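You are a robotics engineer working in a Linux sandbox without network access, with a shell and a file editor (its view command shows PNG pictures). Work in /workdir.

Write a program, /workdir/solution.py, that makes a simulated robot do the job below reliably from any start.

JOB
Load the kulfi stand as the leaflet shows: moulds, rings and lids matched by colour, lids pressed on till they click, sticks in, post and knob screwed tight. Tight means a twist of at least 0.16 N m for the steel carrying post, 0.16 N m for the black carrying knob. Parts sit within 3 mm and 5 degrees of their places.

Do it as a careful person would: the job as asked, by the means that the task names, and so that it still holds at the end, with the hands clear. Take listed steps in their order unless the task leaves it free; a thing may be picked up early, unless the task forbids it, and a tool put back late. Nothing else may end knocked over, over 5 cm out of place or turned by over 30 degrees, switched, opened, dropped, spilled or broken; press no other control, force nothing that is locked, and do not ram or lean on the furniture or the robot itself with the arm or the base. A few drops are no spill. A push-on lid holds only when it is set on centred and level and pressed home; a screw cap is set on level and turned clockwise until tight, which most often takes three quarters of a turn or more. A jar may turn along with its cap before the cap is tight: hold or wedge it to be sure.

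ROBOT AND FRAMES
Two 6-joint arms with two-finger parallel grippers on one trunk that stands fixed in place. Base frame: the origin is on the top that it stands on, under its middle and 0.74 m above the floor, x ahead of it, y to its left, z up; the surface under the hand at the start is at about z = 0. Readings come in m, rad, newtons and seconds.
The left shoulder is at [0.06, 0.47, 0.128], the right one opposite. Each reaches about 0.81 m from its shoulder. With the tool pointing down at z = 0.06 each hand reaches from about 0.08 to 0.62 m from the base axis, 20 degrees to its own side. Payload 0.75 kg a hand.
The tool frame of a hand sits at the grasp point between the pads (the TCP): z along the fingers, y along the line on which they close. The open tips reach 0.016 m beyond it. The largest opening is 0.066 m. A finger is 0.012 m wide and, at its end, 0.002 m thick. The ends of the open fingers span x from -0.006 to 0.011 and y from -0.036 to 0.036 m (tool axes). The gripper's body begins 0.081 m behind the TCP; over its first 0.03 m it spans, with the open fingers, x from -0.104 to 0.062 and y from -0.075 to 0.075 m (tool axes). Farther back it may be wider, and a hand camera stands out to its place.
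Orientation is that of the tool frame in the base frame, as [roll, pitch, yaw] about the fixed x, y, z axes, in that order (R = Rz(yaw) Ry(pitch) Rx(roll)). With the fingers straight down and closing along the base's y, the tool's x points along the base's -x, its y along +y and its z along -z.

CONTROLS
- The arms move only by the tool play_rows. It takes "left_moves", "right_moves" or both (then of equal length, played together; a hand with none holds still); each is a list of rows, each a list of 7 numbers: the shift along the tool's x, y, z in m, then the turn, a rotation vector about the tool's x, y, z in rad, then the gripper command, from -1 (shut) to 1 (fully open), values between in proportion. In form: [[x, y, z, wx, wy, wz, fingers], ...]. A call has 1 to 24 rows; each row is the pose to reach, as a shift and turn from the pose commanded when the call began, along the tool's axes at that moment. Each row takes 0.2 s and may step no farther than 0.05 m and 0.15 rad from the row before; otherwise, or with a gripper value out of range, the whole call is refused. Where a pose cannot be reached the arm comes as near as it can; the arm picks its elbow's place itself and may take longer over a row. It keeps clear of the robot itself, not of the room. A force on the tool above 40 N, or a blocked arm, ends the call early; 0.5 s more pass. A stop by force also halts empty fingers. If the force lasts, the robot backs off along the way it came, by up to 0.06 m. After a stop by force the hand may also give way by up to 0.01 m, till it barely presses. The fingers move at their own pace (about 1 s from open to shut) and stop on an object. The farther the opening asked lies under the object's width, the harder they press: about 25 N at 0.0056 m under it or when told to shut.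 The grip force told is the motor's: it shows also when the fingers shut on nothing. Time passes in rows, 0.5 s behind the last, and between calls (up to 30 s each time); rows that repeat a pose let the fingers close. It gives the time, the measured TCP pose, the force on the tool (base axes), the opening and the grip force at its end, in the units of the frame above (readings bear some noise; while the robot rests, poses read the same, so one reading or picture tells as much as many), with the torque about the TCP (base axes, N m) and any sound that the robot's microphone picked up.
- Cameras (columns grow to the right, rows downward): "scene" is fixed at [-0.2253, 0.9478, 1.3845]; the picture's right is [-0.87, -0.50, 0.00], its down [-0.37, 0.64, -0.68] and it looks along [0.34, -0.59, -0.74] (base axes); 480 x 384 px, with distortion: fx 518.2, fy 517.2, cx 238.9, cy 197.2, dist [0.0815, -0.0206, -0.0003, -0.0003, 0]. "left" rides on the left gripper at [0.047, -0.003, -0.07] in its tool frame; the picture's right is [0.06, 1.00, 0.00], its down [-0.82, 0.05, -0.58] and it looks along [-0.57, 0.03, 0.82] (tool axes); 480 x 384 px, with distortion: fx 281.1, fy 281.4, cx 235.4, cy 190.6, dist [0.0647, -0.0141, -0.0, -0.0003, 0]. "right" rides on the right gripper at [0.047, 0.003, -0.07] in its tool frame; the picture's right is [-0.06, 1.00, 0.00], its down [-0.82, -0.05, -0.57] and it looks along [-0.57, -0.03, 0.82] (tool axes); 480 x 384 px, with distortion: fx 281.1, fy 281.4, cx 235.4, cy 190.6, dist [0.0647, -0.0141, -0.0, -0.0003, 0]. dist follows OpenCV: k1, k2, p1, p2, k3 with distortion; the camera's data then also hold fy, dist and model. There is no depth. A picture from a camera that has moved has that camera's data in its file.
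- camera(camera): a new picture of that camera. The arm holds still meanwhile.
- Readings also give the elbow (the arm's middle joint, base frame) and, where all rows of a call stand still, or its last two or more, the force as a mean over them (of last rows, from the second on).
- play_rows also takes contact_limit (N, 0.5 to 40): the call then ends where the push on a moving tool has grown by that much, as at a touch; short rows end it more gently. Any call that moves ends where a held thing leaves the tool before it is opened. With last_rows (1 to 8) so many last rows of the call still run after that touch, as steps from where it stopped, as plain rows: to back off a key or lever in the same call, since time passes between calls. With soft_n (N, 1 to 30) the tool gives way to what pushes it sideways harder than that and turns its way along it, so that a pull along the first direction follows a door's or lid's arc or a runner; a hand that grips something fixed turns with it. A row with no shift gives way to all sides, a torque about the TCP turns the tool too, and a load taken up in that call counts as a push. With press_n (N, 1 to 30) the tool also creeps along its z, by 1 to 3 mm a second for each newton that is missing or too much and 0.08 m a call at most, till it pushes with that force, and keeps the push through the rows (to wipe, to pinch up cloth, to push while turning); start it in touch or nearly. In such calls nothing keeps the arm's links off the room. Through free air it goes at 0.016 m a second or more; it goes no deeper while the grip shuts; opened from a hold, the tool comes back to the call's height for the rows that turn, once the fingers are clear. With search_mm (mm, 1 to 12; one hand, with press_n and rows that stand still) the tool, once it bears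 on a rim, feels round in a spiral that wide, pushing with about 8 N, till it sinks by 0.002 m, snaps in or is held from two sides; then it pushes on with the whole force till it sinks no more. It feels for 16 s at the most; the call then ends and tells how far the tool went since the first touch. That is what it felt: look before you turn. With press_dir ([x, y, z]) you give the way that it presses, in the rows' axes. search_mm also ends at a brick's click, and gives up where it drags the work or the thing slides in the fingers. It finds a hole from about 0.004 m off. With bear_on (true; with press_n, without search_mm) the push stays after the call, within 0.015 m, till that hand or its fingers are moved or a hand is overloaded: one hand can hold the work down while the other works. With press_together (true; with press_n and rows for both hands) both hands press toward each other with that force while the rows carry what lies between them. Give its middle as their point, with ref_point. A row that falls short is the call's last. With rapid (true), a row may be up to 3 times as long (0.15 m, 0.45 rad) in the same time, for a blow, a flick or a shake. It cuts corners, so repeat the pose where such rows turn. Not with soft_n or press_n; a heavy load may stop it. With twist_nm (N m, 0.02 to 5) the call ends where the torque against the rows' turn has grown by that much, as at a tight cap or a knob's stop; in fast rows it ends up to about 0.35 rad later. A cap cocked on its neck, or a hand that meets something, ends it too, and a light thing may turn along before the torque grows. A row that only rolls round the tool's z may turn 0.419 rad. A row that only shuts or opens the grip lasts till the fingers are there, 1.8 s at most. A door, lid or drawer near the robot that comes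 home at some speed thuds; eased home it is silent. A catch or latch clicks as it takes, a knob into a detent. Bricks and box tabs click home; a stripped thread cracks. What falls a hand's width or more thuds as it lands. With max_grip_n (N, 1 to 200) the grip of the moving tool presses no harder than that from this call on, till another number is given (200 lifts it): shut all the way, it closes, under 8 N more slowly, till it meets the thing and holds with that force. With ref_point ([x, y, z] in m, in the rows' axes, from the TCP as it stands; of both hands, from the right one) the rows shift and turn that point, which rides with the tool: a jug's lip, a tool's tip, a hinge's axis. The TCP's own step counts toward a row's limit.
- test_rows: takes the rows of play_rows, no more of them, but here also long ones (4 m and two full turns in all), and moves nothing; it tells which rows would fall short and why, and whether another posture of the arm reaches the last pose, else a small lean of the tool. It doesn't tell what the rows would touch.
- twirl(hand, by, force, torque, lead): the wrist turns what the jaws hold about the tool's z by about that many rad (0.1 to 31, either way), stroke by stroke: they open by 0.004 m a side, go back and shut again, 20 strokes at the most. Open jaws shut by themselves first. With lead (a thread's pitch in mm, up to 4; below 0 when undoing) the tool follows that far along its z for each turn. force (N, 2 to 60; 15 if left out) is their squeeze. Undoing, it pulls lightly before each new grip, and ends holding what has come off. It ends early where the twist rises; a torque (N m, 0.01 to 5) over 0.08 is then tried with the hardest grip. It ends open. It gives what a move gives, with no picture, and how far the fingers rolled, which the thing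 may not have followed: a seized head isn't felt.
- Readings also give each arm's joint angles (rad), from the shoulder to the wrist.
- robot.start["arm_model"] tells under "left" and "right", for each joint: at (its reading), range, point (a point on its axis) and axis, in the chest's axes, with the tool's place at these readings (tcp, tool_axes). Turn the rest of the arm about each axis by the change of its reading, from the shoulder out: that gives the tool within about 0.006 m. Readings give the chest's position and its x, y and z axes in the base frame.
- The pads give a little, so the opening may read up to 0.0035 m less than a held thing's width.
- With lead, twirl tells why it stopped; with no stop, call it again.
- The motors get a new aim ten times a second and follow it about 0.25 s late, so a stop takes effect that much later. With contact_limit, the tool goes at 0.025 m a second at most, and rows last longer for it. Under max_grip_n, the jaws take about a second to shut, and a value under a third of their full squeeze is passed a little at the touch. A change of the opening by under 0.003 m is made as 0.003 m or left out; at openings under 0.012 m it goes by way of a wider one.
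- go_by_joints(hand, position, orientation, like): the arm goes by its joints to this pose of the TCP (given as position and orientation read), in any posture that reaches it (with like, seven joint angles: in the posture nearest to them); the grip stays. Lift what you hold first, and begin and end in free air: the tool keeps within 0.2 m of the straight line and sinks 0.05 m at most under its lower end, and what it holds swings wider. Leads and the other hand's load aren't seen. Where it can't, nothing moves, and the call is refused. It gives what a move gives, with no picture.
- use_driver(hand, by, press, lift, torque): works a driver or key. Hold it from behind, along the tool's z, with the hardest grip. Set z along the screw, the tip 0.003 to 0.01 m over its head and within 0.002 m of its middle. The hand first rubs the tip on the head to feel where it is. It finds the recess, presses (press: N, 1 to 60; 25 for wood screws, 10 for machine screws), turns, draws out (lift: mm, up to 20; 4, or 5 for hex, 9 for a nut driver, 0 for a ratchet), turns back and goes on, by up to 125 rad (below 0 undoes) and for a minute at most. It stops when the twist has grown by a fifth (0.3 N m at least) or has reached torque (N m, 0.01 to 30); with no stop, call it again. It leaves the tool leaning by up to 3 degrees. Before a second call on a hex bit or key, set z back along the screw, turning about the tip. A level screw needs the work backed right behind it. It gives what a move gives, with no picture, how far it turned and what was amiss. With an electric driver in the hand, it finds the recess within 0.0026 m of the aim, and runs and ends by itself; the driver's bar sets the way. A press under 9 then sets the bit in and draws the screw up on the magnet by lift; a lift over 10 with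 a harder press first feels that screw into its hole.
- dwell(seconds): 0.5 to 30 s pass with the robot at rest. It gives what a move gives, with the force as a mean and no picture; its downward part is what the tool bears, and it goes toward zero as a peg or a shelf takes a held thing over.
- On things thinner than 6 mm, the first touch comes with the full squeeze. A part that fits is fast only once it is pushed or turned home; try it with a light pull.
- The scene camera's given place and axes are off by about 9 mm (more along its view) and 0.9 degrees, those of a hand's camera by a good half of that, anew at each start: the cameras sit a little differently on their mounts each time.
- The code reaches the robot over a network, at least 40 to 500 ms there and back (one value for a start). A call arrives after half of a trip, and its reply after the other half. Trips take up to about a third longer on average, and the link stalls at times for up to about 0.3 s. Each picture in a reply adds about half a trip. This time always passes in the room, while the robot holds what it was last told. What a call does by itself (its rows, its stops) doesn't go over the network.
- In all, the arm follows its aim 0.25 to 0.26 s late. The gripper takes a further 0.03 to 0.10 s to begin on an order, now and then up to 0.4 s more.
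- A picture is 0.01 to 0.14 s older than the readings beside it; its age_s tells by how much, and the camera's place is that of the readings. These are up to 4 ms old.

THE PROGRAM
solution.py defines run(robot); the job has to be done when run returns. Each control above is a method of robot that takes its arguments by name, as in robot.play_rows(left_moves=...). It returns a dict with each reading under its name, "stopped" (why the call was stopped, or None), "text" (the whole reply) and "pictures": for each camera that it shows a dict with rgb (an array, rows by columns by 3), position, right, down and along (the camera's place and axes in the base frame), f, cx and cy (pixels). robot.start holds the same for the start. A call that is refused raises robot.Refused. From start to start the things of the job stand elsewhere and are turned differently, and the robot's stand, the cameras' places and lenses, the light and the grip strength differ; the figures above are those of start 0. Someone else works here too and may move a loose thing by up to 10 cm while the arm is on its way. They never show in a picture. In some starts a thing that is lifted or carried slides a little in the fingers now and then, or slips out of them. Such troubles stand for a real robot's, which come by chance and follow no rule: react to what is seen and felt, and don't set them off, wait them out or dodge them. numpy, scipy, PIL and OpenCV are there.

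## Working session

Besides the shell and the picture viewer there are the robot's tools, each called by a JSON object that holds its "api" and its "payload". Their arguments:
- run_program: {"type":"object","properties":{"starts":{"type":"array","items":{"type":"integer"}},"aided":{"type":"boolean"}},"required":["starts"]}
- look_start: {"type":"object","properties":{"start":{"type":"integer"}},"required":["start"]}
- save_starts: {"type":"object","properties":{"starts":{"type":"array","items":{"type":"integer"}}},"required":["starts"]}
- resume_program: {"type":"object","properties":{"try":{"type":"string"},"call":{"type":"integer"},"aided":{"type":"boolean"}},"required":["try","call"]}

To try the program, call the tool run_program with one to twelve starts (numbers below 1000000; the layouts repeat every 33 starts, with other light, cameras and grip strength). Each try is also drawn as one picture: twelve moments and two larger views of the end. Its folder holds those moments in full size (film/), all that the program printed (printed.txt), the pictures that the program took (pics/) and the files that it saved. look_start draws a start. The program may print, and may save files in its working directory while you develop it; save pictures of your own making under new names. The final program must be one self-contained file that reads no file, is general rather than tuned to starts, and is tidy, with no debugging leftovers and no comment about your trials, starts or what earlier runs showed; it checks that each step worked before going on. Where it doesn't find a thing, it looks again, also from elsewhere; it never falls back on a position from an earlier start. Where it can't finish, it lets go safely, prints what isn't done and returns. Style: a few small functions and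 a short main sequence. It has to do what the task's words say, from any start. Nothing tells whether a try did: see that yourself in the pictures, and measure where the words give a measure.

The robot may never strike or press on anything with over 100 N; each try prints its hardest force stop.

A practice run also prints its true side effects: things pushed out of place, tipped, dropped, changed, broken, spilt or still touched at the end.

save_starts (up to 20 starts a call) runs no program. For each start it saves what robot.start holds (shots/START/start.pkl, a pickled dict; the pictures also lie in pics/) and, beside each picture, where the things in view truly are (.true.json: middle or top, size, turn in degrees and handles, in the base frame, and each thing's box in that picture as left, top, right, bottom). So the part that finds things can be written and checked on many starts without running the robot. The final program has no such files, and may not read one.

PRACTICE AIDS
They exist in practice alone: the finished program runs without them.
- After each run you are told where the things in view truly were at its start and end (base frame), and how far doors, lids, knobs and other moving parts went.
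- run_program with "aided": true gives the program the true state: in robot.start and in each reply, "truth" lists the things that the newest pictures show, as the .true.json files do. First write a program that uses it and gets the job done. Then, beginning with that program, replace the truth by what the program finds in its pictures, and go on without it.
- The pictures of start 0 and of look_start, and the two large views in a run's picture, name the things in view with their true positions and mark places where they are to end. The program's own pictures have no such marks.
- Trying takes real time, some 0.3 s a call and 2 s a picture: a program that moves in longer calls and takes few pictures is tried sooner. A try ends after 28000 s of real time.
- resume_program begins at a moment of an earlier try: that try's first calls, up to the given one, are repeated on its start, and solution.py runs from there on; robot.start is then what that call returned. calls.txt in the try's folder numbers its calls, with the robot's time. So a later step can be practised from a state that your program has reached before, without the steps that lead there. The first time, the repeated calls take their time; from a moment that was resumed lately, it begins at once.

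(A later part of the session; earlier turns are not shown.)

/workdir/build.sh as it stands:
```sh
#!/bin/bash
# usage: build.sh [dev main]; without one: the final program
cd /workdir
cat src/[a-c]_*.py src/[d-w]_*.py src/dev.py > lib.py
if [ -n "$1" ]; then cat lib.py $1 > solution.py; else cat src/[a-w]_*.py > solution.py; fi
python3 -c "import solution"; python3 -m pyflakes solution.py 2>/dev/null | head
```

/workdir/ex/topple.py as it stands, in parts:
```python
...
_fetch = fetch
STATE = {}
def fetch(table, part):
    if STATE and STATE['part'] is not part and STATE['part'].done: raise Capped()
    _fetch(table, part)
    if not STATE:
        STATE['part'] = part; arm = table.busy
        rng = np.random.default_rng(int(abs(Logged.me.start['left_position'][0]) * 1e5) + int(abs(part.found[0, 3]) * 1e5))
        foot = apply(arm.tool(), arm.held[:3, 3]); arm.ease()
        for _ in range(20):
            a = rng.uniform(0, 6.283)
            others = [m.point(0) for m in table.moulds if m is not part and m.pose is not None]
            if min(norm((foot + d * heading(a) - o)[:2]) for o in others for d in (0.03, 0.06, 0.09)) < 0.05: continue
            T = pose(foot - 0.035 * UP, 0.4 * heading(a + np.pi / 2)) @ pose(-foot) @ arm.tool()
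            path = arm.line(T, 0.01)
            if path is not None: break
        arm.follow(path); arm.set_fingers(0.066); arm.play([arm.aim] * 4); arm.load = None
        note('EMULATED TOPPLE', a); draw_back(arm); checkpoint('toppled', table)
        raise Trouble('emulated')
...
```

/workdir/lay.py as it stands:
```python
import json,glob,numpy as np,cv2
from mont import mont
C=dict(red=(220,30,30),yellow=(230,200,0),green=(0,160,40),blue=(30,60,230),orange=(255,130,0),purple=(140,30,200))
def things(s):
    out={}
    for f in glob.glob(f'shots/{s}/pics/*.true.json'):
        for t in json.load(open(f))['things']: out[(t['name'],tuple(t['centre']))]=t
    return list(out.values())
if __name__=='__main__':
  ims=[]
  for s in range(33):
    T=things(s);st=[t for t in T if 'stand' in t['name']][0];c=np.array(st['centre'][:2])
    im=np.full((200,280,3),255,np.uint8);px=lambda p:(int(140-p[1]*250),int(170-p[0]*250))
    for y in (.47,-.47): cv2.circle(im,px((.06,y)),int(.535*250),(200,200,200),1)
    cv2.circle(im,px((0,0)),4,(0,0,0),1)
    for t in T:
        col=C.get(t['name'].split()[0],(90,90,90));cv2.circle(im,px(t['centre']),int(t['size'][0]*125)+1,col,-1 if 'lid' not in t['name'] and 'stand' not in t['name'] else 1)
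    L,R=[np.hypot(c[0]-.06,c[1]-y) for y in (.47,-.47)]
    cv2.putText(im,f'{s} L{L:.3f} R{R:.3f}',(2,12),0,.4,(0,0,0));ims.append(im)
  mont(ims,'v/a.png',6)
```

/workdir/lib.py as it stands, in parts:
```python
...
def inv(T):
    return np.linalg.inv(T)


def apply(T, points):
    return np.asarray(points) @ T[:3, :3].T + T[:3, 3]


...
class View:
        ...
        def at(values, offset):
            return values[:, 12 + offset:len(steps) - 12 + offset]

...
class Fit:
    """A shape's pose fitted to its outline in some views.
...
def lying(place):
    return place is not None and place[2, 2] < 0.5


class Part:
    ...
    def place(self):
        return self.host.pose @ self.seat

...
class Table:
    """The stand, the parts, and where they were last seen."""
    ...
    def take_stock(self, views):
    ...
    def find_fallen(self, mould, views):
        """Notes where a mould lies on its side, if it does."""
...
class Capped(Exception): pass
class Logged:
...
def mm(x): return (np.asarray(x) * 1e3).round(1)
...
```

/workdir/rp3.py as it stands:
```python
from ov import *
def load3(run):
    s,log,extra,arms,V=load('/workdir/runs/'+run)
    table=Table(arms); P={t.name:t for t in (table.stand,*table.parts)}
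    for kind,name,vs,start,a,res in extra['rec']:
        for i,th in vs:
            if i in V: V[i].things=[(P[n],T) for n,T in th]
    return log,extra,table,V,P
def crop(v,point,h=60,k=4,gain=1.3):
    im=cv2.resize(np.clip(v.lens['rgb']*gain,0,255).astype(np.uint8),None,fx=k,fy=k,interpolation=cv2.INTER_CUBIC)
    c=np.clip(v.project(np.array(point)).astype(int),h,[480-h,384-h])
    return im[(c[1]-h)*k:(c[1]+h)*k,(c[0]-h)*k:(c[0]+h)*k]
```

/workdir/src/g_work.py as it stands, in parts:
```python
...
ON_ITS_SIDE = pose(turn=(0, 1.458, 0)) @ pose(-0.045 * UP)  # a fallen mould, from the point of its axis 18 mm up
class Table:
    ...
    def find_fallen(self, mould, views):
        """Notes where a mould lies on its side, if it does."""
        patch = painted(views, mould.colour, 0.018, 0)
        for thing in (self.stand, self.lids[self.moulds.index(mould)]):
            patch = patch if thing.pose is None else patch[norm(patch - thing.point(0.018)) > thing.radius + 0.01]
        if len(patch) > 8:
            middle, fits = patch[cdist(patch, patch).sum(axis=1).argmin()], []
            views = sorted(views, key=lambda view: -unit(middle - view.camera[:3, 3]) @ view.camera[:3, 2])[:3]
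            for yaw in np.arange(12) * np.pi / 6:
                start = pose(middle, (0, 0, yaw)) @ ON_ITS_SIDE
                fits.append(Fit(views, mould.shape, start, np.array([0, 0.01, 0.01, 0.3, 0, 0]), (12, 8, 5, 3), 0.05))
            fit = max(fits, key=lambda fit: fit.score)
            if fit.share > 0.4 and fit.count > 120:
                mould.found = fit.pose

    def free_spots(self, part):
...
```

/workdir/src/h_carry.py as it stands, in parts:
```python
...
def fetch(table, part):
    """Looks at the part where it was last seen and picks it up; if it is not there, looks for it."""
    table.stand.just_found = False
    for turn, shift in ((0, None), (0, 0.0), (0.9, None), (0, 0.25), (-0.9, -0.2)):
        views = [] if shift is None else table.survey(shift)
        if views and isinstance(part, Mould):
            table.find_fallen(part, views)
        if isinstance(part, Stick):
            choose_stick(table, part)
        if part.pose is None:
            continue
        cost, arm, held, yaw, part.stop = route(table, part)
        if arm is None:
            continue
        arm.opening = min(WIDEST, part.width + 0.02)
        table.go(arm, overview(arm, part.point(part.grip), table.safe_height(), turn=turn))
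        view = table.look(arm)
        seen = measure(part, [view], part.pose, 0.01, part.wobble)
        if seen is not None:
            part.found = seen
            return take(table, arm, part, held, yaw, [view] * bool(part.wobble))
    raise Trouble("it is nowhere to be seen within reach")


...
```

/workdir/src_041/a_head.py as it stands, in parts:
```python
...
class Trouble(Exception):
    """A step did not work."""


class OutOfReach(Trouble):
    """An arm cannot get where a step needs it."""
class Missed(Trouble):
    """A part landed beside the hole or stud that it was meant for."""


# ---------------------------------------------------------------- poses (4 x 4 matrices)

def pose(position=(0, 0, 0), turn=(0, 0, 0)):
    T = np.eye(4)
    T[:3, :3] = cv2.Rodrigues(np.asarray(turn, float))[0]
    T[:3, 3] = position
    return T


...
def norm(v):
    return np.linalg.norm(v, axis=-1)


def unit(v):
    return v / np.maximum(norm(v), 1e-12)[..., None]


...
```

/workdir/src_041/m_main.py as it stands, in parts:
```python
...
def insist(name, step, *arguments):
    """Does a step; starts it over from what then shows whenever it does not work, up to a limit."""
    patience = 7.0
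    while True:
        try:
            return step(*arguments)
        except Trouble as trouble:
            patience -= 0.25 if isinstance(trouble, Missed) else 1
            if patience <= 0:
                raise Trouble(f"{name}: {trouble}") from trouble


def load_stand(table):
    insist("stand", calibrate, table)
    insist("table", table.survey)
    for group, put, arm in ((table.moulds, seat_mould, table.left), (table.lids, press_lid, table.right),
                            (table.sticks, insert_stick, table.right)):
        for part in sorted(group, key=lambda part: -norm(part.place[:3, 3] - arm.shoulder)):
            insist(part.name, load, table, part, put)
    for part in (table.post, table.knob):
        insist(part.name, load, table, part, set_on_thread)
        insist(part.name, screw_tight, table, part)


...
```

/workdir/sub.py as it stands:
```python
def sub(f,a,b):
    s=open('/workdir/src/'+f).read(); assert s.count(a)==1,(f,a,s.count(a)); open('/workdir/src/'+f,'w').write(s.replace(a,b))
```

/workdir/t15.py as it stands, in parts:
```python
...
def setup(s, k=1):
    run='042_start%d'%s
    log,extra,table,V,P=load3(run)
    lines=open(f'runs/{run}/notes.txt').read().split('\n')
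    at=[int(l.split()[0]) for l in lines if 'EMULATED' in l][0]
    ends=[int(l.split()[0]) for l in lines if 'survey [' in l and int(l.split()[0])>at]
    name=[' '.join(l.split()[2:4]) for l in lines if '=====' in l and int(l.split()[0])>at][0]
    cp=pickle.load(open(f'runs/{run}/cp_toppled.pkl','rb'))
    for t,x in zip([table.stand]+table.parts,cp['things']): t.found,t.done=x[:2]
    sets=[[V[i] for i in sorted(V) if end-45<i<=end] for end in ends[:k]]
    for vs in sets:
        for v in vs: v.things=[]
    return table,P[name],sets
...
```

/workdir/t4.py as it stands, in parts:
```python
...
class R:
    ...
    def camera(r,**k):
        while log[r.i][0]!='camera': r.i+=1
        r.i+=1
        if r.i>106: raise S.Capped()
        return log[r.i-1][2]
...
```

```bash
cd /workdir && cat > /tmp/e2.py <<'EOF'
import sys; sys.path.insert(0,'/workdir')
from sub import sub
sub('g_work.py', '''        if len(patch) > 8:
            middle, fits = patch[cdist(patch, patch).sum(axis=1).argmin()], []
            views = sorted(views, key=lambda view: -unit(middle - view.camera[:3, 3]) @ view.camera[:3, 2])[:3]
            for yaw in np.arange(12) * np.pi / 6:
                start = pose(middle, (0, 0, yaw)) @ ON_ITS_SIDE
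                fits.append(Fit(views, mould.shape, start, np.array([0, 0.01, 0.01, 0.3, 0, 0]), (12, 8, 5, 3), 0.05))
            fit = max(fits, key=lambda fit: fit.score)
            if fit.share > 0.4 and fit.count > 120:
                mould.found = fit.pose
''', '''        if len(patch) > 12:
            middle, play = patch[cdist(patch, patch).sum(axis=1).argmin()], np.array([0, 0.015, 0.015, 0.3, 0, 0])
            views = sorted(views, key=lambda view: -unit(middle - view.camera[:3, 3]) @ view.camera[:3, 2])[:2]
            fits = [Fit(views, mould.shape, pose(middle, (0, 0, yaw)) @ ON_ITS_SIDE, play, (20, 14, 10, 6), 0.05)
                    for yaw in np.arange(12) * np.pi / 6]
            fit = max(fits, key=lambda fit: fit.score)
            if fit.share > 0.5:
                mould.found = fit.pose
''')
sub('a_head.py', '''    """A step did not work."""
''', '''    """A step did not work."""

    weight = 1.0  # how much patience it uses up
''')
sub('a_head.py', '''    """A part landed beside the hole or stud that it was meant for."""
''', '''    """A part landed beside the hole or stud that it was meant for."""

    weight = 0.25


class NotFound(Trouble):
    """A part shows nowhere that a hand can get at."""

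    weight = 3.5
''')
sub('h_carry.py', 'raise Trouble("it is nowhere to be seen within reach")', 'raise NotFound("it is nowhere to be seen within reach")')
sub('m_main.py', '''            patience -= 0.25 if isinstance(trouble, Missed) else 1
            if patience <= 0:
                raise Trouble(f"{name}: {trouble}") from trouble
''', '''            patience -= trouble.weight
            if patience <= 0:
                raise type(trouble)(f"{name}: {trouble}") from trouble


def load_all(table, parts, put, arm):
    """Loads the parts, the farthest from that arm first; one that cannot be got at waits till the others are in."""
    parts = sorted(parts, key=lambda part: -norm(part.place[:3, 3] - arm.shoulder))
    for part in parts:
        with contextlib.suppress(NotFound):
            insist(part.name, load, table, part, put)
    for part in (part for part in parts if not part.done):
        insist(part.name, load, table, part, put)
''')
sub('m_main.py', '''    for group, put, arm in ((table.moulds, seat_mould, table.left), (table.lids, press_lid, table.right),
                            (table.sticks, insert_stick, table.right)):
        for part in sorted(group, key=lambda part: -norm(part.place[:3, 3] - arm.shoulder)):
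            insist(part.name, load, table, part, put)
''', '''    load_all(table, table.moulds, seat_mould, table.left)
    load_all(table, table.lids, press_lid, table.right)
    load_all(table, table.sticks, insert_stick, table.right)
''')
EOF
python3 /tmp/e2.py; sed -n 1,200p src/d_stand.py; grep -n "Trouble" src/d_stand.py; grep -l "nowhere to be seen within" runs/0[34]*/notes.txt
```

```text
# ---------------------------------------------------------------- the stand and the calibration

RING_SPREAD, RING_TOP = 0.068, 0.047
RING_PLACES = dict(zip(COLOURS, RING_SPREAD * heading(np.arange(6) * np.pi / 3)))
RINGS = [Cone((colour,), RING_TOP - 0.0074, r0, RING_TOP, r1, hole, at) for colour, at in RING_PLACES.items()
         for r0, r1, hole in ((0.0248, 0.0248, False), (0.0177, 0.0183, True))]
PAD_CORNERS = np.array([(8.3, 33.27, 16), (-2.2, 33.27, 16), (-7.3, 33.27, -14)]) * 1e-3
PAD_EDGES = [Edge(a * side, b * side) for a, b in zip(PAD_CORNERS, PAD_CORNERS[1:]) for side in ([1, 1, 1], [1, -1, 1])]
ERROR_SIZES = np.r_[0.025, 0.01, 0.01, 0.06, 0.04, 0.07, [0.007] * 3, [0.01] * 3]
CELL = 0.003


def floor_grid(centre, half, height):
    """A level patch of points, CELL apart, indexed by x and then y."""
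    xs, ys = (middle + np.arange(-size, size + 1e-9, CELL) for middle, size in zip(centre, np.broadcast_to(half, 2)))
    return np.stack(np.meshgrid(xs, ys, [height], indexing="ij"), axis=-1)[:, :, 0]


def band(inner, outer):
    """A kernel that averages over the ring between two radii."""
    steps = np.arange(-int(outer / CELL), int(outer / CELL) + 1) * CELL
    radius = np.hypot(*np.meshgrid(steps, steps))
    kernel = ((radius >= inner) & (radius <= outer)).astype(np.float32)
    return kernel / kernel.sum()


def colour_pattern(view, near, half, heights):
    """The pose at which the six colours best lie in a circle, each at its height; each colour's point and pixel."""
    grid, pixels, scores = floor_grid(near, half + 0.1, 0), [], []
    for colour, height in zip(COLOURS, heights):
        pixels.append(view.project(grid + height * UP))
        flat, hollow = sample(view.mask(colour), pixels[-1]), 0.3 * (height < RING_TOP)
        scores.append(cv2.filter2D(flat, -1, band(0.017, 0.026)) - hollow * cv2.filter2D(flat, -1, band(0, 0.012)))
    slack = [cv2.dilate(score, np.ones((5, 5))) + 0.2 * score for score in scores]
    best = (2, None, None)
    for yaw in np.radians(np.arange(0, 360, 5)):
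        cells = np.round(RING_SPREAD * heading(yaw + np.arange(6) * np.pi / 3)[:, :2] / CELL).astype(int)
        total = sum(np.roll(score, -cell, axis=(0, 1)) for score, cell in zip(slack, cells))[33:-33, 33:-33]
        if total.max() > best[0]:
            middle = np.add(np.unravel_index(total.argmax(), total.shape), 33)
            best = total.max(), pose(grid[tuple(middle)], (0, 0, yaw)), middle + cells
    if best[1] is None:
        return None, []
    pairs = []
    for score, pixel, (i, j), place, height in zip(scores, pixels, best[2], RING_PLACES.values(), heights):
        patch = np.s_[i - 4:i + 5, j - 4:j + 5]
        if score[patch].max() > 0.4:
            pairs.append((place + height * UP, pixel[patch].reshape(-1, 2)[score[patch].argmax()]))
    return best[1], pairs


def spot_stand(view, near, half, heights, play):
    """The stand's rough pose in one view, from the pattern of its colours; or None."""
    start, pairs = colour_pattern(view, near, half, heights)
    if len(pairs) < 3:
        return None
    model, seen = map(np.array, zip(*pairs))
    x = least_squares(lambda x: np.r_[(view.project(apply(start @ twist(x), model)) - seen).ravel(), x / play],
                      np.zeros(6), loss="soft_l1", f_scale=2, x_scale=play).x
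    return start @ twist(x)


def sight_stand(view, near, half):
    """The empty stand fitted in one view with all six freedoms, or None."""
    rough = spot_stand(view, near, half, [RING_TOP - 0.003] * 6, np.r_[0.03, 0.03, 0.015, 0.06, 0.06, 0.2] / 2)
    if rough is not None:
        fit = Fit([view], RINGS, rough, np.r_[[0.03] * 3, [0.15] * 3], spans=(6, 5, 4, 3, 2))
        if fit.count > 170 and fit.share > 0.5:
            return fit
    return None


def sight_fingers(views):
    """The open fingers fitted in what the views have in common."""
    view = copy.copy(views[0])
    view.rgb, view.clear = np.median([view.rgb for view in views], axis=0), np.ones_like(view.clear)
    fit = Fit([view], PAD_EDGES, view.tool, np.r_[[0.004] * 3, [0.008] * 3], spans=(14, 8, 4, 2))
    return view, fit, inv(view.camera) @ fit.pose


def motion_of(T, point):
    """Turns a small shift of a point and turn about it, in base axes, into a twist of the frame T."""
    R, lever = T[:3, :3].T, np.cross(np.eye(3), T[:3, 3] - point).T
    return np.block([[R, R @ lever], [np.zeros((3, 3)), R]])


def adjust(arms, sightings):
    """Fits the arms' errors and the stand's place to the sightings; gives the stand's pose and each misfit."""
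    prior = np.r_[np.tile(ERROR_SIZES, len(arms)), 1, 1, 1] ** -2.0
    first = sightings[0][1].pose
    stand = pose(first[:3, 3] * [1, 1, 0], (0, 0, np.arctan2(first[1, 0], first[0, 0])))
    for round_ in range(12):
        H, misfits = np.diag(prior), []
        gradient = prior * np.r_[np.concatenate([arm.errors for arm in arms]), 0, 0, 0]
        for view, fit, seen in sightings:
            view.update()
            J, first_column = np.zeros((6, len(prior))), 12 * arms.index(view.arm)
            J[:, first_column + 6:first_column + 12] = motion_of(seen, np.zeros(3))
            target, noise = view.tool, (0.00005, 0.01)
            if fit.shape is RINGS:
                J[:, first_column:first_column + 6] = motion_of(stand, view.tool[:3, 3]) @ view.jacobian
                J[[0, 1, 5], [-3, -2, -1]] = -1
                target, noise = stand, (0.0004, 0.001)
            weight = inv(0.25 * inv(fit.information) + np.diag(np.repeat(noise, 3) ** 2))
            miss = untwist(inv(target) @ view.camera @ seen)
            misfits.append(np.sqrt(miss @ weight @ miss))
            weight /= 1 + (misfits[-1] / 5) ** 2 * (round_ > 2)
            H, gradient = H + J.T @ weight @ J, gradient + J.T @ weight @ miss
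        step = -np.linalg.solve(H, gradient)
        for arm, change in zip(arms, step[:-3].reshape(-1, 12)):
            arm.errors = arm.errors + change
        stand = stand @ pose((step[-3], step[-2], 0), (0, 0, step[-1]))
    return stand, np.array(misfits)


def eye_on(arm, point, distance, yaw, lean, roll=0.0, ray=(-0.24, 0, 0.97)):
    """The tool pose whose camera sees the point along that ray (tool axes), yaw counted from the shoulder."""
    T = tool_pose((0, 0, 0), arm.bearing(point) + yaw, lean, roll)
    return shifted(T, point - apply(T, arm.mount[:3, 3] + distance * np.array(ray)))


def parked(arm):
    place = arm.shoulder * [1, 1, 0] + [0.3, 0.04 * arm.side, 0.27]
    return tool_pose(place, arm.bearing(place), 0.15)


def find_stand(arm):
    """Looks over the middle of the table until the stand shows."""
    for x, y in ((0.33, 0), (0.25, 0.08), (0.41, 0.08), (0.41, -0.08), (0.25, -0.08), (0.17, 0)):
        arm.go(eye_on(arm, np.array([x, y, 0.0]), 0.42, 0, 0.3))
        view = arm.look()
        fit = sight_stand(view, (x, y), 0.2)
        if fit:
            return view, fit, inv(view.camera) @ fit.pose
    raise Trouble("the stand is nowhere to be seen")


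def calibration_poses(arm, centre):
    """Views of the stand from wrist postures that differ as much as the reach allows."""
    for yaw, lean, roll in ((0, 0.75, 0), (0.6, 0.5, 0.3), (1.4, 0.3, 0.1), (0.7, 0.2, -0.35), (0, -0.25, 0),
                            (-0.7, 0.2, 0.35), (-1.4, 0.3, -0.1), (-0.6, 0.5, -0.3), (0, 0.3, 0)):
        for extra, distance in itertools.product(np.arange(0, 0.7, 0.07), (0.25, 0.29, 0.33, 0.38)):
            T = eye_on(arm, centre + RING_TOP * UP, distance, yaw, lean, roll)
            T = pose(centre) @ pose(turn=-extra * heading(arm.bearing(centre) + np.pi / 2)) @ pose(-centre) @ T
            if T[2, 3] > 0.185 and arm.stretch(T) < REACH - 0.005 and arm.solve(T) is not None:
                yield T
                break


def calibrate(table):
    """Calibrates both arms on the stand and notes where it is."""
    arms, sightings = table.arms, []
    for arm in arms:
        arm.errors = np.zeros(12)
    for arm, other in (arms, arms[::-1]):
        other.go(parked(other))
        table.busy = arm
        sightings.append(find_stand(arm))
        stand, _ = adjust(arms, sightings)
        for T in calibration_poses(arm, stand[:3, 3]):
            arm.go(T)
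            view = arm.look()
            fit = sight_stand(view, stand[:2, 3], 0.07)
            if fit:
                sightings.append((view, fit, inv(view.camera) @ fit.pose))
                stand, _ = adjust(arms, sightings)
        views = [view for view, *_ in sightings if view.arm is arm]
        sightings.append(sight_fingers(views))
        stand, misfits = adjust(arms, sightings)
        if len(views) < 5 or (misfits > 12).sum() > 2:
            raise Trouble("its pictures do not agree")
    table.stand.found = stand
137:    raise Trouble("the stand is nowhere to be seen")
173:            raise Trouble("its pictures do not agree")
runs/033_start299/notes.txt
runs/041_start410/notes.txt
runs/042_start399/notes.txt
runs/042_start401/notes.txt
runs/042_start404/notes.txt
runs/042_start416/notes.txt
runs/042_start425/notes.txt
runs/042_start428/notes.txt
```

```bash
cd /workdir && python3 - <<'EOF'
s=open('ex/topple.py').read()
s=s.replace("""    _fetch(table, part)
    if not STATE:
""","""    _fetch(table, part)
    if not STATE and part.found[2, 3] < 0.003 and not lying(part.found):
""")
s=s.replace("def fetch(table, part):\n","def fetch(table, part):\n    if isinstance(part, Lid): raise Capped()\n")
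s+='''
_survey = Table.survey
def survey(t, *a):
    if time.time() - Logged.me.t0 > 1250: raise Capped()
    return _survey(t, *a)
Table.survey = survey
'''
open('ex/topple.py','w').write(s)
EOF
./build.sh ex/topple.py; timeout 200 python3 mock.py 5 2>&1 | tail -3; grep -B3 -A3 "TROUBLE" runs/033_start299/notes.txt | cut -c1-150 | head -24
```

```text
Done. Twist on the post: 0.30 N m, on the knob: 0.30 N m.
5 473 calls 3088 rows 13s [0.0, 0.1, 0.0, 0.2] grL l 0.20 c0.0
 542 measure post 46 0.96 [ 0.1  0.5  0.2 -0.   0.  -0. ] [0.3099 0.4865 0.0061]
 544 settle take [ 0.4 -0.2  1.1]
 545 grip 0.0251 21.6
 548 TROUBLE it has left the fingers
 548 ===== post clock None real 1082 cpu 106
 548 plan post 0.0 left lean -0.0 turn -0.0 None
 550 measure post 0 0.0 [0. 0. 0. 0. 0. 0.] [0.3099 0.4865 0.0061]
--
 695 survey [('pos', [0.538, -0.129]), ('kno', [0.502, 0.435])]
 695 plan post 1.3 right lean 0.2 turn -0.0 [ 0.148 -0.018]
 698 measure post 5 0.1 [ 2.1 -3.  -0.4  0.   0.   0. ] [ 0.5401 -0.132   0.0041]
 698 TROUBLE it is nowhere to be seen within reach
 698 ===== post clock None real 1274 cpu 134
 698 plan post 1.3 right lean 0.2 turn -0.0 [ 0.148 -0.018]
 700 measure post 5 0.1 [-0.4 -3.6 -0.1  0.   0.  -0. ] [ 0.5376 -0.1326  0.0044]
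--
 844 survey [('pos', [0.538, -0.126]), ('kno', [0.502, 0.435])]
 844 plan post 1.375 right lean 0.25 turn -0.0 [ 0.16  -0.018]
 847 measure post 5 0.1 [ 4.1  1.2 -0.3  0.   0.   0. ] [ 0.5421 -0.1248  0.0042]
 847 TROUBLE it is nowhere to be seen within reach
 847 ===== post clock None real 1455 cpu 165
 847 plan post 1.375 right lean 0.25 turn -0.0 [ 0.16  -0.018]
 849 measure post 8 0.17 [12.   2.1  1.1  0.   0.  -0. ] [ 0.55   -0.1239  0.0056]
--
```

{"api": "run_program", "payload": {"starts": [399,416,404,419,422,428,402,405], "aided": true}}

```text
start 399: the program ran to its end; ended at 324 s after 188 calls; force stops 0; side effects: none; picture: runs/043_start399/film.png
truly, at the start (base frame, m): kulfi stand middle [0.361, 0.05, 0.034], turned -90.0 degrees; red kulfi mould middle [0.356, 0.192, 0.048], turned 151.0 degrees; kulfi stick middle [0.421, -0.137, 0.051], turned -68.0 degrees; yellow kulfi mould middle [0.141, 0.213, 0.048], turned -40.0 degrees; kulfi stick middle [0.442, -0.188, 0.051], turned -68.0 degrees; green kulfi mould middle [0.445, 0.245, 0.054], turned -90.0 degrees; kulfi stick middle [0.462, -0.239, 0.051], turned -68.0 degrees; blue kulfi mould middle [0.278, 0.191, 0.048], turned 69.0 degrees; kulfi stick middle [0.477, -0.115, 0.051], turned -68.0 degrees; orange kulfi mould middle [0.254, 0.413, 0.048], turned -150.0 degrees; kulfi stick middle [0.497, -0.166, 0.051], turned -68.0 degrees; purple kulfi mould middle [0.445, 0.325, 0.054], turned -90.0 degrees; kulfi stick middle [0.518, -0.217, 0.051], turned -68.0 degrees; red mould lid middle [0.346, -0.216, 0.007], turned -85.0 degrees; yellow mould lid middle [0.202, -0.29, 0.007], turned 64.0 degrees; green mould lid middle [0.269, -0.098, 0.007],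 turned 24.0 degrees
truly, at the end (base frame, m): kulfi stand middle [0.361, 0.05, 0.034], turned -90.0 degrees; red kulfi mould middle [0.356, 0.192, 0.048], turned 151.0 degrees; kulfi stick middle [0.421, -0.137, 0.051], turned -68.0 degrees; yellow kulfi mould middle [0.419, 0.017, 0.056], turned 22.0 degrees; kulfi stick middle [0.442, -0.188, 0.051], turned -68.0 degrees; green kulfi mould middle [0.445, 0.245, 0.054], turned -90.0 degrees; kulfi stick middle [0.462, -0.239, 0.051], turned -68.0 degrees; blue kulfi mould middle [0.278, 0.191, 0.048], turned 69.0 degrees; kulfi stick middle [0.477, -0.115, 0.051], turned -68.0 degrees; orange kulfi mould middle [0.254, 0.413, 0.048], turned -150.0 degrees; kulfi stick middle [0.497, -0.166, 0.051], turned -68.0 degrees; purple kulfi mould middle [0.445, 0.325, 0.054], turned -90.0 degrees; kulfi stick middle [0.518, -0.217, 0.051], turned -68.0 degrees; red mould lid middle [0.346, -0.216, 0.007], turned -85.0 degrees; yellow mould lid middle [0.202, -0.29, 0.007], turned 64.0 degrees; green mould lid middle [0.269, -0.098, 0.007], turned 24.0 degrees
CAPPED
188 calls; emulated

start 416: the program ran to its end; ended at 1054 s after 545 calls; force stops 0; side effects: none; picture: runs/043_start416/film.png
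truly, at the start (base frame, m): kulfi stand middle [0.284, 0.03, 0.034], turned -92.0 degrees; red kulfi mould middle [0.293, 0.176, 0.048], turned -124.0 degrees; kulfi stick middle [0.39, -0.151, 0.051], turned -95.0 degrees; yellow kulfi mould middle [0.019, 0.292, 0.048], turned 81.0 degrees; kulfi stick middle [0.385, -0.206, 0.051], turned -95.0 degrees; green kulfi mould middle [0.379, 0.2, 0.054], turned -111.0 degrees; kulfi stick middle [0.38, -0.261, 0.051], turned -95.0 degrees; blue kulfi mould middle [0.07, 0.15, 0.048], turned 170.0 degrees; kulfi stick middle [0.449, -0.156, 0.051], turned -95.0 degrees; orange kulfi mould middle [0.337, 0.302, 0.054], turned -111.0 degrees; kulfi stick middle [0.445, -0.211, 0.051], turned -95.0 degrees; purple kulfi mould middle [0.407, 0.275, 0.054], turned -111.0 degrees; kulfi stick middle [0.44, -0.266, 0.051], turned -95.0 degrees; red mould lid middle [0.264, -0.229, 0.007], turned -101.0 degrees; yellow mould lid middle [0.044, -0.244, 0.007], turned -1.0 degrees; green mould lid middle [0.095, -0.126, 0.007], turned 39.0 degrees
truly, at the end (base frame, m): kulfi stand middle [0.284, 0.031, 0.034], turned -92.0 degrees; red kulfi mould middle [0.281, -0.037, 0.056], turned -138.0 degrees; kulfi stick middle [0.39, -0.151, 0.051], turned -95.0 degrees; yellow kulfi mould middle [0.341, -0.007, 0.056], turned 144.0 degrees; kulfi stick middle [0.385, -0.206, 0.051], turned -95.0 degrees; green kulfi mould middle [0.345, 0.062, 0.056], turned -142.0 degrees; kulfi stick middle [0.38, -0.261, 0.051], turned -95.0 degrees; blue kulfi mould middle [0.287, 0.099, 0.056], turned -176.0 degrees; orange kulfi mould middle [0.227, 0.067, 0.056], turned 163.0 degrees; kulfi stick middle [0.445, -0.211, 0.051], turned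 -95.0 degrees; purple kulfi mould middle [0.224, -0.002, 0.056], turned -148.0 degrees; kulfi stick middle [0.44, -0.266, 0.051], turned -95.0 degrees; red mould lid middle [0.264, -0.229, 0.007], turned -101.0 degrees; yellow mould lid middle [0.044, -0.244, 0.007], turned -1.0 degrees; green mould lid middle [0.095, -0.126, 0.007], turned 39.0 degrees; blue mould lid middle [0.298, -0.334, 0.007], turned -11.0 degrees
CAPPED
545 calls; emulated; it is nowhere to be seen within reach; it is nowhere to be seen within reach

start 404: the program ran to its end; ended at 1221 s after 636 calls; force stops 0; side effects: none; picture: runs/043_start404/film.png
truly, at the start (base frame, m): kulfi stand middle [0.352, 0.05, 0.034], turned -169.0 degrees; red kulfi mould middle [0.452, 0.253, 0.054], turned -84.0 degrees; kulfi stick middle [0.454, -0.139, 0.051], turned -102.0 degrees; yellow kulfi mould middle [0.28, 0.333, 0.048], turned -139.0 degrees; kulfi stick middle [0.443, -0.193, 0.051], turned -102.0 degrees; green kulfi mould middle [0.527, 0.261, 0.054], turned -84.0 degrees; kulfi stick middle [0.433, -0.247, 0.051], turned -102.0 degrees; blue kulfi mould middle [0.177, 0.082, 0.048], turned -166.0 degrees; kulfi stick middle [0.513, -0.151, 0.051], turned -102.0 degrees; orange kulfi mould middle [0.445, 0.333, 0.054], turned -84.0 degrees; kulfi stick middle [0.502, -0.205, 0.051], turned -102.0 degrees; purple kulfi mould middle [0.519, 0.34, 0.054], turned -84.0 degrees; kulfi stick middle [0.491, -0.259, 0.051], turned -102.0 degrees; red mould lid middle [0.355, -0.236, 0.007], turned -68.0 degrees; yellow mould lid middle [0.264, -0.287, 0.007], turned 130.0 degrees; green mould lid middle [0.173, 0.01, 0.007], turned -79.0 degrees
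truly, at the end (base frame, m): kulfi stand middle [0.352, 0.05, 0.034], turned -169.0 degrees; red kulfi mould middle [0.285, 0.037, 0.056], turned -99.0 degrees; kulfi stick middle [0.454, -0.139, 0.051], turned -102.0 degrees; yellow kulfi mould middle [0.256, 0.397, 0.018], turned 11.0 degrees; kulfi stick middle [0.443, -0.193, 0.051], turned -102.0 degrees; green kulfi mould middle [0.396, -0.003, 0.056], turned -149.0 degrees; kulfi stick middle [0.433, -0.247, 0.051], turned -102.0 degrees; blue kulfi mould middle [0.418, 0.062, 0.056], turned -159.0 degrees; kulfi stick middle [0.513, -0.151, 0.051], turned -102.0 degrees; orange kulfi mould middle [0.374, 0.113, 0.056], turned -114.0 degrees; kulfi stick middle [0.502, -0.205, 0.051], turned -102.0 degrees; purple kulfi mould middle [0.307, 0.101, 0.056], turned -125.0 degrees; kulfi stick middle [0.491, -0.259, 0.051], turned -102.0 degrees; red mould lid middle [0.355, -0.236, 0.007], turned -68.0 degrees; yellow mould lid middle [0.264, -0.287, 0.007], turned 130.0 degrees; green mould lid middle [0.173, 0.01, 0.007], turned -79.0 degrees
CAPPED
636 calls; emulated; it is nowhere to be seen within reach; it is nowhere to be seen within reach; it is nowhere to be seen within reach

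start 419: the program ran to its end; ended at 397 s after 219 calls; force stops 0; side effects: none; picture: runs/043_start419/film.png
truly, at the start (base frame, m): kulfi stand middle [0.34, 0.048, 0.034], turned -74.0 degrees; red kulfi mould middle [0.415, 0.241, 0.054], turned -89.0 degrees; kulfi stick middle [0.47, -0.132, 0.051], turned -85.0 degrees; yellow kulfi mould middle [0.274, 0.399, 0.048], turned -58.0 degrees; kulfi stick middle [0.474, -0.187, 0.051], turned -85.0 degrees; green kulfi mould middle [0.49, 0.242, 0.054], turned -89.0 degrees; kulfi stick middle [0.479, -0.241, 0.051], turned -85.0 degrees; blue kulfi mould middle [0.153, 0.182, 0.048], turned 174.0 degrees; orange kulfi mould middle [0.415, 0.321, 0.054], turned -89.0 degrees; kulfi stick middle [0.534, -0.182, 0.051], turned -85.0 degrees; purple kulfi mould middle [0.49, 0.322, 0.054], turned -89.0 degrees; kulfi stick middle [0.539, -0.237, 0.051], turned -85.0 degrees; red mould lid middle [0.358, -0.228, 0.007], turned -103.0 degrees; yellow mould lid middle [0.327, -0.336, 0.007], turned -102.0 degrees; green mould lid middle [0.147, -0.037, 0.007], turned -111.0 degrees; blue mould lid middle [0.348, -0.409, 0.007], turned -84.0 degrees
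truly, at the end (base frame, m): kulfi stand middle [0.34, 0.048, 0.034], turned -74.0 degrees; red kulfi mould middle [0.359, -0.017, 0.056], turned -97.0 degrees; yellow kulfi mould middle [0.406, 0.031, 0.056], turned -117.0 degrees; green kulfi mould middle [0.49, 0.242, 0.054], turned -89.0 degrees; blue kulfi mould middle [0.153, 0.182, 0.048], turned 174.0 degrees; orange kulfi mould middle [0.415, 0.321, 0.054], turned -89.0 degrees; purple kulfi mould middle [0.49, 0.322, 0.054], turned -89.0 degrees; red mould lid middle [0.358, -0.228, 0.007], turned -103.0 degrees; yellow mould lid middle [0.327, -0.336, 0.007], turned -102.0 degrees; green mould lid middle [0.147, -0.037, 0.007], turned -111.0 degrees; blue mould lid middle [0.348, -0.409, 0.007], turned -84.0 degrees; orange mould lid middle [0.366, -0.155, 0.007], turned -80.0 degrees; purple mould lid middle [0.249, -0.152, 0.007], turned -92.0 degrees; steel carrying post middle [0.488, 0.44, 0.066], turned -88.0 degrees; wooden stick holder middle [0.504, -0.183, 0.018], turned -85.0 degrees; wooden post holder middle [0.488, 0.44, 0.013], turned -88.0 degrees
CAPPED
219 calls; emulated

start 422: the program ran to its end; ended at 1340 s after 622 calls; force stops 0; side effects: none; picture: runs/043_start422/film.png
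truly, at the start (base frame, m): kulfi stand middle [0.33, 0.041, 0.034], turned 179.0 degrees; red kulfi mould middle [0.406, 0.235, 0.054], turned -70.0 degrees; kulfi stick middle [0.431, -0.167, 0.051], turned -80.0 degrees; kulfi stick middle [0.44, -0.221, 0.051], turned -80.0 degrees; green kulfi mould middle [0.476, 0.261, 0.054], turned -70.0 degrees; kulfi stick middle [0.45, -0.275, 0.051], turned -80.0 degrees; blue kulfi mould middle [0.167, 0.198, 0.048], turned -169.0 degrees; kulfi stick middle [0.49, -0.156, 0.051], turned -80.0 degrees; orange kulfi mould middle [0.378, 0.31, 0.054], turned -70.0 degrees; kulfi stick middle [0.499, -0.21, 0.051], turned -80.0 degrees; purple kulfi mould middle [0.448, 0.336, 0.054], turned -70.0 degrees; kulfi stick middle [0.509, -0.265, 0.051], turned -80.0 degrees; red mould lid middle [0.309, -0.204, 0.007], turned -71.0 degrees; yellow mould lid middle [0.159, -0.315, 0.007], turned 33.0 degrees; green mould lid middle [0.124, -0.067, 0.007], turned 90.0 degrees; blue mould lid middle [0.376, -0.369, 0.007], turned 133.0 degrees
truly, at the end (base frame, m): kulfi stand middle [0.33, 0.041, 0.034], turned 179.0 degrees; red kulfi mould middle [0.262, 0.042, 0.056], turned -100.0 degrees; kulfi stick middle [0.431, -0.167, 0.051], turned -80.0 degrees; yellow kulfi mould middle [0.295, -0.018, 0.056], turned 70.0 degrees; kulfi stick middle [0.44, -0.221, 0.051], turned -80.0 degrees; green kulfi mould middle [0.363, -0.018, 0.056], turned -98.0 degrees; kulfi stick middle [0.45, -0.275, 0.051], turned -80.0 degrees; blue kulfi mould middle [0.397, 0.039, 0.056], turned -136.0 degrees; kulfi stick middle [0.49, -0.156, 0.051], turned -80.0 degrees; orange kulfi mould middle [0.364, 0.099, 0.056], turned -93.0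 degrees; kulfi stick middle [0.499, -0.21, 0.051], turned -80.0 degrees; purple kulfi mould middle [0.297, 0.1, 0.056], turned -102.0 degrees; kulfi stick middle [0.509, -0.265, 0.051], turned -80.0 degrees; red mould lid middle [0.309, -0.204, 0.007], turned -71.0 degrees; yellow mould lid middle [0.159, -0.315, 0.007], turned 33.0 degrees; green mould lid middle [0.124, -0.067, 0.007], turned 90.0 degrees
CAPPED
622 calls; emulated; it is nowhere to be seen within reach; it is nowhere to be seen within reach

start 428: the program ran to its end; ended at 400 s after 227 calls; force stops 0; side effects: none; picture: runs/043_start428/film.png
truly, at the start (base frame, m): kulfi stand middle [0.306, -0.088, 0.034], turned -67.0 degrees; red kulfi mould middle [0.334, 0.107, 0.054], turned -89.0 degrees; kulfi stick middle [0.408, -0.297, 0.051], turned -85.0 degrees; yellow kulfi mould middle [0.087, 0.178, 0.048], turned 167.0 degrees; kulfi stick middle [0.412, -0.352, 0.051], turned -85.0 degrees; green kulfi mould middle [0.409, 0.108, 0.054], turned -89.0 degrees; kulfi stick middle [0.416, -0.407, 0.051], turned -85.0 degrees; blue kulfi mould middle [0.102, 0.006, 0.048], turned -142.0 degrees; kulfi stick middle [0.467, -0.293, 0.051], turned -85.0 degrees; orange kulfi mould middle [0.318, 0.24, 0.048], turned -78.0 degrees; kulfi stick middle [0.472, -0.347, 0.051], turned -85.0 degrees; purple kulfi mould middle [0.407, 0.188, 0.054], turned -89.0 degrees; kulfi stick middle [0.476, -0.402, 0.051], turned -85.0 degrees; red mould lid middle [0.241, -0.363, 0.007], turned -98.0 degrees; yellow mould lid middle [0.213, -0.492, 0.007], turned 12.0 degrees; green mould lid middle [0.104, -0.191, 0.007], turned -92.0 degrees
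truly, at the end (base frame, m): kulfi stand middle [0.306, -0.088, 0.034], turned -67.0 degrees; red kulfi mould middle [0.333, -0.149, 0.056], turned -99.0 degrees; kulfi stick middle [0.408, -0.297, 0.051], turned -85.0 degrees; yellow kulfi mould middle [0.374, -0.096, 0.056], turned 25.0 degrees; kulfi stick middle [0.412, -0.352, 0.051], turned -85.0 degrees; green kulfi mould middle [0.409, 0.108, 0.054], turned -89.0 degrees; kulfi stick middle [0.416, -0.407, 0.051], turned -85.0 degrees; blue kulfi mould middle [0.102, 0.006, 0.048], turned -142.0 degrees; orange kulfi mould middle [0.318, 0.24, 0.048], turned -78.0 degrees; kulfi stick middle [0.472, -0.347, 0.051], turned -85.0 degrees; purple kulfi mould middle [0.407, 0.188, 0.054], turned -89.0 degrees; kulfi stick middle [0.476, -0.402, 0.051], turned -85.0 degrees; red mould lid middle [0.241, -0.363, 0.007], turned -98.0 degrees; yellow mould lid middle [0.213, -0.492, 0.007], turned 12.0 degrees; green mould lid middle [0.104, -0.191, 0.007], turned -92.0 degrees; blue mould lid middle [0.33, -0.366, 0.007], turned 86.0 degrees
CAPPED
227 calls; emulated

start 402: the program ran to its end; ended at 1147 s after 496 calls; force stops 0; side effects: none; picture: runs/043_start402/film.png
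truly, at the start (base frame, m): kulfi stand middle [0.247, -0.032, 0.034], turned -107.0 degrees; red kulfi mould middle [0.285, 0.154, 0.054], turned -86.0 degrees; kulfi stick middle [0.341, -0.233, 0.051], turned -70.0 degrees; yellow kulfi mould middle [0.127, 0.311, 0.048], turned 2.0 degrees; kulfi stick middle [0.359, -0.285, 0.051], turned -70.0 degrees; green kulfi mould middle [0.36, 0.159, 0.054], turned -86.0 degrees; kulfi stick middle [0.378, -0.337, 0.051], turned -70.0 degrees; blue kulfi mould middle [0.076, 0.063, 0.048], turned -164.0 degrees; kulfi stick middle [0.397, -0.213, 0.051], turned -70.0 degrees; orange kulfi mould middle [0.28, 0.234, 0.054], turned -86.0 degrees; kulfi stick middle [0.416, -0.265, 0.051], turned -70.0 degrees; purple kulfi mould middle [0.355, 0.239, 0.054], turned -86.0 degrees; kulfi stick middle [0.435, -0.316, 0.051], turned -70.0 degrees; red mould lid middle [0.271, -0.34, 0.007], turned 180.0 degrees; yellow mould lid middle [0.016, -0.222, 0.007], turned 69.0 degrees; green mould lid middle [0.065, -0.135, 0.007], turned 84.0 degrees
truly, at the end (base frame, m): kulfi stand middle [0.247, -0.032, 0.034], turned -107.0 degrees; red kulfi mould middle [0.227, -0.097, 0.056], turned -108.0 degrees; kulfi stick middle [0.341, -0.233, 0.051], turned -70.0 degrees; yellow kulfi mould middle [0.146, 0.257, 0.018], turned -154.0 degrees; kulfi stick middle [0.359, -0.285, 0.051], turned -70.0 degrees; green kulfi mould middle [0.313, -0.017, 0.056], turned -99.0 degrees; kulfi stick middle [0.378, -0.337, 0.051], turned -70.0 degrees; blue kulfi mould middle [0.267, 0.033, 0.056], turned 116.0 degrees; kulfi stick middle [0.397, -0.213, 0.051], turned -70.0 degrees; orange kulfi mould middle [0.202, 0.018, 0.056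], turned -111.0 degrees; kulfi stick middle [0.416, -0.265, 0.051], turned -70.0 degrees; purple kulfi mould middle [0.18, -0.047, 0.056], turned -121.0 degrees; kulfi stick middle [0.435, -0.316, 0.051], turned -70.0 degrees; red mould lid middle [0.271, -0.34, 0.007], turned 180.0 degrees; yellow mould lid middle [0.016, -0.222, 0.007], turned 69.0 degrees; green mould lid middle [0.065, -0.135, 0.007], turned 84.0 degrees
CAPPED
496 calls; emulated; it is nowhere to be seen within reach; it is nowhere to be seen within reach

start 405: the program ran to its end; ended at 1118 s after 579 calls; force stops 0; side effects: none; picture: runs/043_start405/film.png
truly, at the start (base frame, m): kulfi stand middle [0.419, 0.05, 0.034], turned -95.0 degrees; red kulfi mould middle [0.387, 0.24, 0.054], turned -92.0 degrees; kulfi stick middle [0.454, -0.137, 0.051], turned -93.0 degrees; yellow kulfi mould middle [0.11, 0.227, 0.048], turned 5.0 degrees; kulfi stick middle [0.45, -0.191, 0.051], turned -93.0 degrees; green kulfi mould middle [0.462, 0.237, 0.054], turned -92.0 degrees; kulfi stick middle [0.448, -0.246, 0.051], turned -93.0 degrees; blue kulfi mould middle [0.212, 0.13, 0.048], turned 26.0 degrees; kulfi stick middle [0.513, -0.14, 0.051], turned -93.0 degrees; orange kulfi mould middle [0.39, 0.32, 0.054], turned -92.0 degrees; kulfi stick middle [0.51, -0.195, 0.051], turned -93.0 degrees; kulfi stick middle [0.507, -0.25, 0.051], turned -93.0 degrees; red mould lid middle [0.277, -0.202, 0.007], turned -129.0 degrees; yellow mould lid middle [0.097, -0.259, 0.007], turned 93.0 degrees; blue mould lid middle [0.367, -0.375, 0.007], turned -166.0 degrees; orange mould lid middle [0.366, -0.149, 0.007], turned -143.0 degrees
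truly, at the end (base frame, m): kulfi stand middle [0.419, 0.05, 0.034], turned -95.0 degrees; red kulfi mould middle [0.413, -0.018, 0.056], turned -92.0 degrees; yellow kulfi mould middle [0.476, 0.011, 0.056], turned -9.0 degrees; green kulfi mould middle [0.48, 0.079, 0.056], turned -86.0 degrees; kulfi stick middle [0.448, -0.246, 0.051], turned -93.0 degrees; blue kulfi mould middle [0.424, 0.118, 0.056], turned 49.0 degrees; kulfi stick middle [0.513, -0.14, 0.051], turned -93.0 degrees; orange kulfi mould middle [0.363, 0.089, 0.056], turned -139.0 degrees; kulfi stick middle [0.51, -0.195, 0.051], turned -93.0 degrees; purple kulfi mould middle [0.357, 0.023, 0.056], turned -129.0 degrees; kulfi stick middle [0.507, -0.25, 0.051], turned -93.0 degrees; red mould lid middle [0.277, -0.202, 0.007], turned -129.0 degrees; yellow mould lid middle [0.097, -0.259, 0.007], turned 93.0 degrees; blue mould lid middle [0.367, -0.375, 0.007], turned -166.0 degrees; orange mould lid middle [0.366, -0.149, 0.007], turned -143.0 degrees; steel carrying post middle [0.553, 0.448, 0.066], turned -127.0 degrees
CAPPED
579 calls; emulated; it is nowhere to be seen within reach; it is nowhere to be seen within reach
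```

```bash
cd /workdir && cp -r src src_043 && export OMP_NUM_THREADS=1 OPENBLAS_NUM_THREADS=1; sed -i "s/run='042_start%d'%s/run=(__import__('os').environ.get('R','042'))+'_start%d'%s/" t15.py; for s in 404 402; do grep "fallen\|plan yellow" runs/043_start$s/notes.txt | tail -4 | cut -c1-150; done; for s in 404 402; do R=043 timeout 100 python3 t15.py $s | grep -v right & done; wait; grep -h "plan.*mould [0-9].* lean -\?\(0.[6-9]\|1\)" runs/043_*/notes.txt
```

```text
 590 plan yellow mould inf
 636 fallen? yellow mould True [0.2558 0.3949 0.0176] [0.2921 0.9528 0.0826] [(0.66, 228), (0.65, 224), (0.64, 222)]
 636 plan yellow mould inf
 636 plan yellow mould inf
 332 plan yellow mould inf
 378 fallen? yellow mould True [0.1398 0.2566 0.0168] [-0.0287 -0.9932  0.1125] [(0.72, 267), (0.71, 262), (0.71, 252)]
 378 plan yellow mould inf
 496 plan yellow mould inf
402 yellow mould [0.1386 0.2293 0.0198] [-0.0176 -0.9952  0.0966] [('ora', array([0.274, 0.234])), ('kno', array([0.181, 0.366]))]
   left 0.6 turn -0.32 stretch 0.458 [1, 1, 1] [1, 1, 1] room -0.0177
   left 0.8 turn -0.32 stretch 0.429 [1, 1, 1] [1, 1, 1] room -0.0183
   left 1.0 turn -0.33 stretch 0.395 [1, 1, 1] [1, 1, 1] room -0.0106
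   left 1.2 turn -0.33 stretch 0.358 [1, 1, 1] [1, 1, 1] room -0.0078
   left 1.4 turn -0.33 stretch 0.317 [1, 1, 1] [1, 1, 1] room -0.0096
   left -0.6 turn 2.81 stretch 0.455 [1, 1, 1] [1, 1, 1] room -0.0182
   left -0.8 turn 2.81 stretch 0.425 [1, 1, 1] [1, 1, 1] room -0.0076
   left -1.0 turn 2.81 stretch 0.391 [1, 1, 1] [1, 1, 1] room -0.0074
   left -1.2 turn 2.81 stretch 0.353 [1, 1, 1] [1, 1, 1] room -0.0071
   left -1.4 turn 2.80 stretch 0.313 [1, 1, 1] [1, 1, 1] room -0.0086
404 yellow mould [0.2652 0.4237 0.0201] [0.2928 0.9526 0.0827] [('kno', array([0.214, 0.42 ]))]
   left 0.6 turn 1.45 stretch 0.314 [0, 0, 0] [1, 1, 1] room -0.0005
   left 0.8 turn 1.46 stretch 0.298 [0, 0, 0] [1, 1, 1] room -0.0003
   left 1.0 turn 1.46 stretch 0.285 [0, 0, 0] [1, 1, 1] room 0.0000
   left 1.2 turn 1.47 stretch 0.274 [0, 0, 1] [1, 1, 1] room -0.0007
   left 1.4 turn 1.48 stretch 0.267 [0, 0, 1] [1, 1, 1] room -0.0022
   left -0.6 turn -1.67 stretch 0.312 [0, 0, 0] [1, 1, 1] room -0.0008
   left -0.8 turn -1.66 stretch 0.297 [0, 0, 0] [1, 1, 1] room -0.0007
   left -1.0 turn -1.65 stretch 0.283 [0, 0, 1] [1, 1, 1] room -0.0004
   left -1.2 turn -1.65 stretch 0.273 [0, 0, 1] [1, 1, 1] room -0.0004
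   left -1.4 turn -1.64 stretch 0.266 [0, 0, 1] [1, 1, 1] room -0.0022
 149 plan yellow mould 1.2263 left lean 0.9 turn -0.2 [0.16  0.018]
 489 plan yellow mould 1.8529 left lean 1.0 turn 0.3 [0.184 0.054]
 537 plan yellow mould 1.8335 left lean 1.0 turn 0.3 [0.196 0.042]
 539 plan yellow mould 1.8335 left lean 1.0 turn 0.3 [0.196 0.042]
 496 plan yellow mould 1.3016 left lean 1.0 turn 0.37 [0.112 0.042]
 173 plan yellow mould 2.4673 left lean -1.0 turn 1.71 [ 0.1   -0.162]
 582 plan blue mould 2.4346 left lean -1.2 turn -0.08 [0.1   0.138]
 179 plan yellow mould 1.9837 left lean -1.1 turn -0.21 [0.16  0.066]
```

```bash
cd /workdir && export OMP_NUM_THREADS=1 OPENBLAS_NUM_THREADS=1; cat > t19.py <<'EOF'
from t15 import *
s=int(sys.argv[1]); table,m,sets=setup(s,1)
table.take_stock(sets[0]); table.find_fallen(m,sets[0])
loc=apply(inv(m.found),np.c_[table.blocks[:,:2],0*table.blocks[:,0]+0.02])
near=(norm(loc[:,:2])<0.05)&(abs(loc[:,2]-0.0475)<0.08)
print(s,m.name,lying(m.found),'blocks on it:',mm(loc[near][:,1:]).tolist())
EOF
for s in 402 404; do R=043 timeout 100 python3 t19.py $s & done; wait; for s in 416 422; do R=043 timeout 100 python3 t19.py $s & done; wait;  for s in 399 401; do R=042 timeout 100 python3 t19.py $s & done; wait
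```

```text
402 yellow mould True blocks on it: [[21.0, 48.1], [33.9, 119.5], [33.7, 107.6], [33.6, 95.7], [33.4, 83.7], [33.3, 71.8], [33.2, 59.8], [33.0, 47.9], [32.9, 36.0], [45.9, 119.3], [45.7, 107.4], [45.6, 95.5], [45.4, 83.5], [45.3, 71.6], [45.1, 59.6], [45.0, 47.7], [44.8, 35.7]]
404 yellow mould True blocks on it: []
422 blue mould True blocks on it: []
416 yellow mould True blocks on it: []
399 yellow mould True blocks on it: [[-40.9, 126.5]]
401 yellow mould True blocks on it: []
```

```bash
cd /workdir && ./build.sh && awk 'length>120' solution.py; wc -l solution.py; grep -n "pickle\|open(\|note(\|truth\|import os" solution.py; timeout 200 python3 mock.py 16 2>&1 | tail -2; cp solution.py final_044.py
```

```text
1653 solution.py
Done. Twist on the post: 0.30 N m, on the knob: 0.29 N m.
16 686 calls 4180 rows 33s [0.45, 0.15, 0.55, 0.25] orM l 0.20 c1.0 >0.12,-0.02 | orM r 0.20 c0.0 | blM r 0.20 c0.0 | grL l 0.25 c0.1 | reS r 0.55 c1.7 | puS r 0.55 c1.7 | poP l -0.00 c1.4 >0.22,0.01 | poP r 0.25 c0.4 | knK l -0.00 c1.5 >0.14,-0.04 | knK r 0.30 c0.5
```

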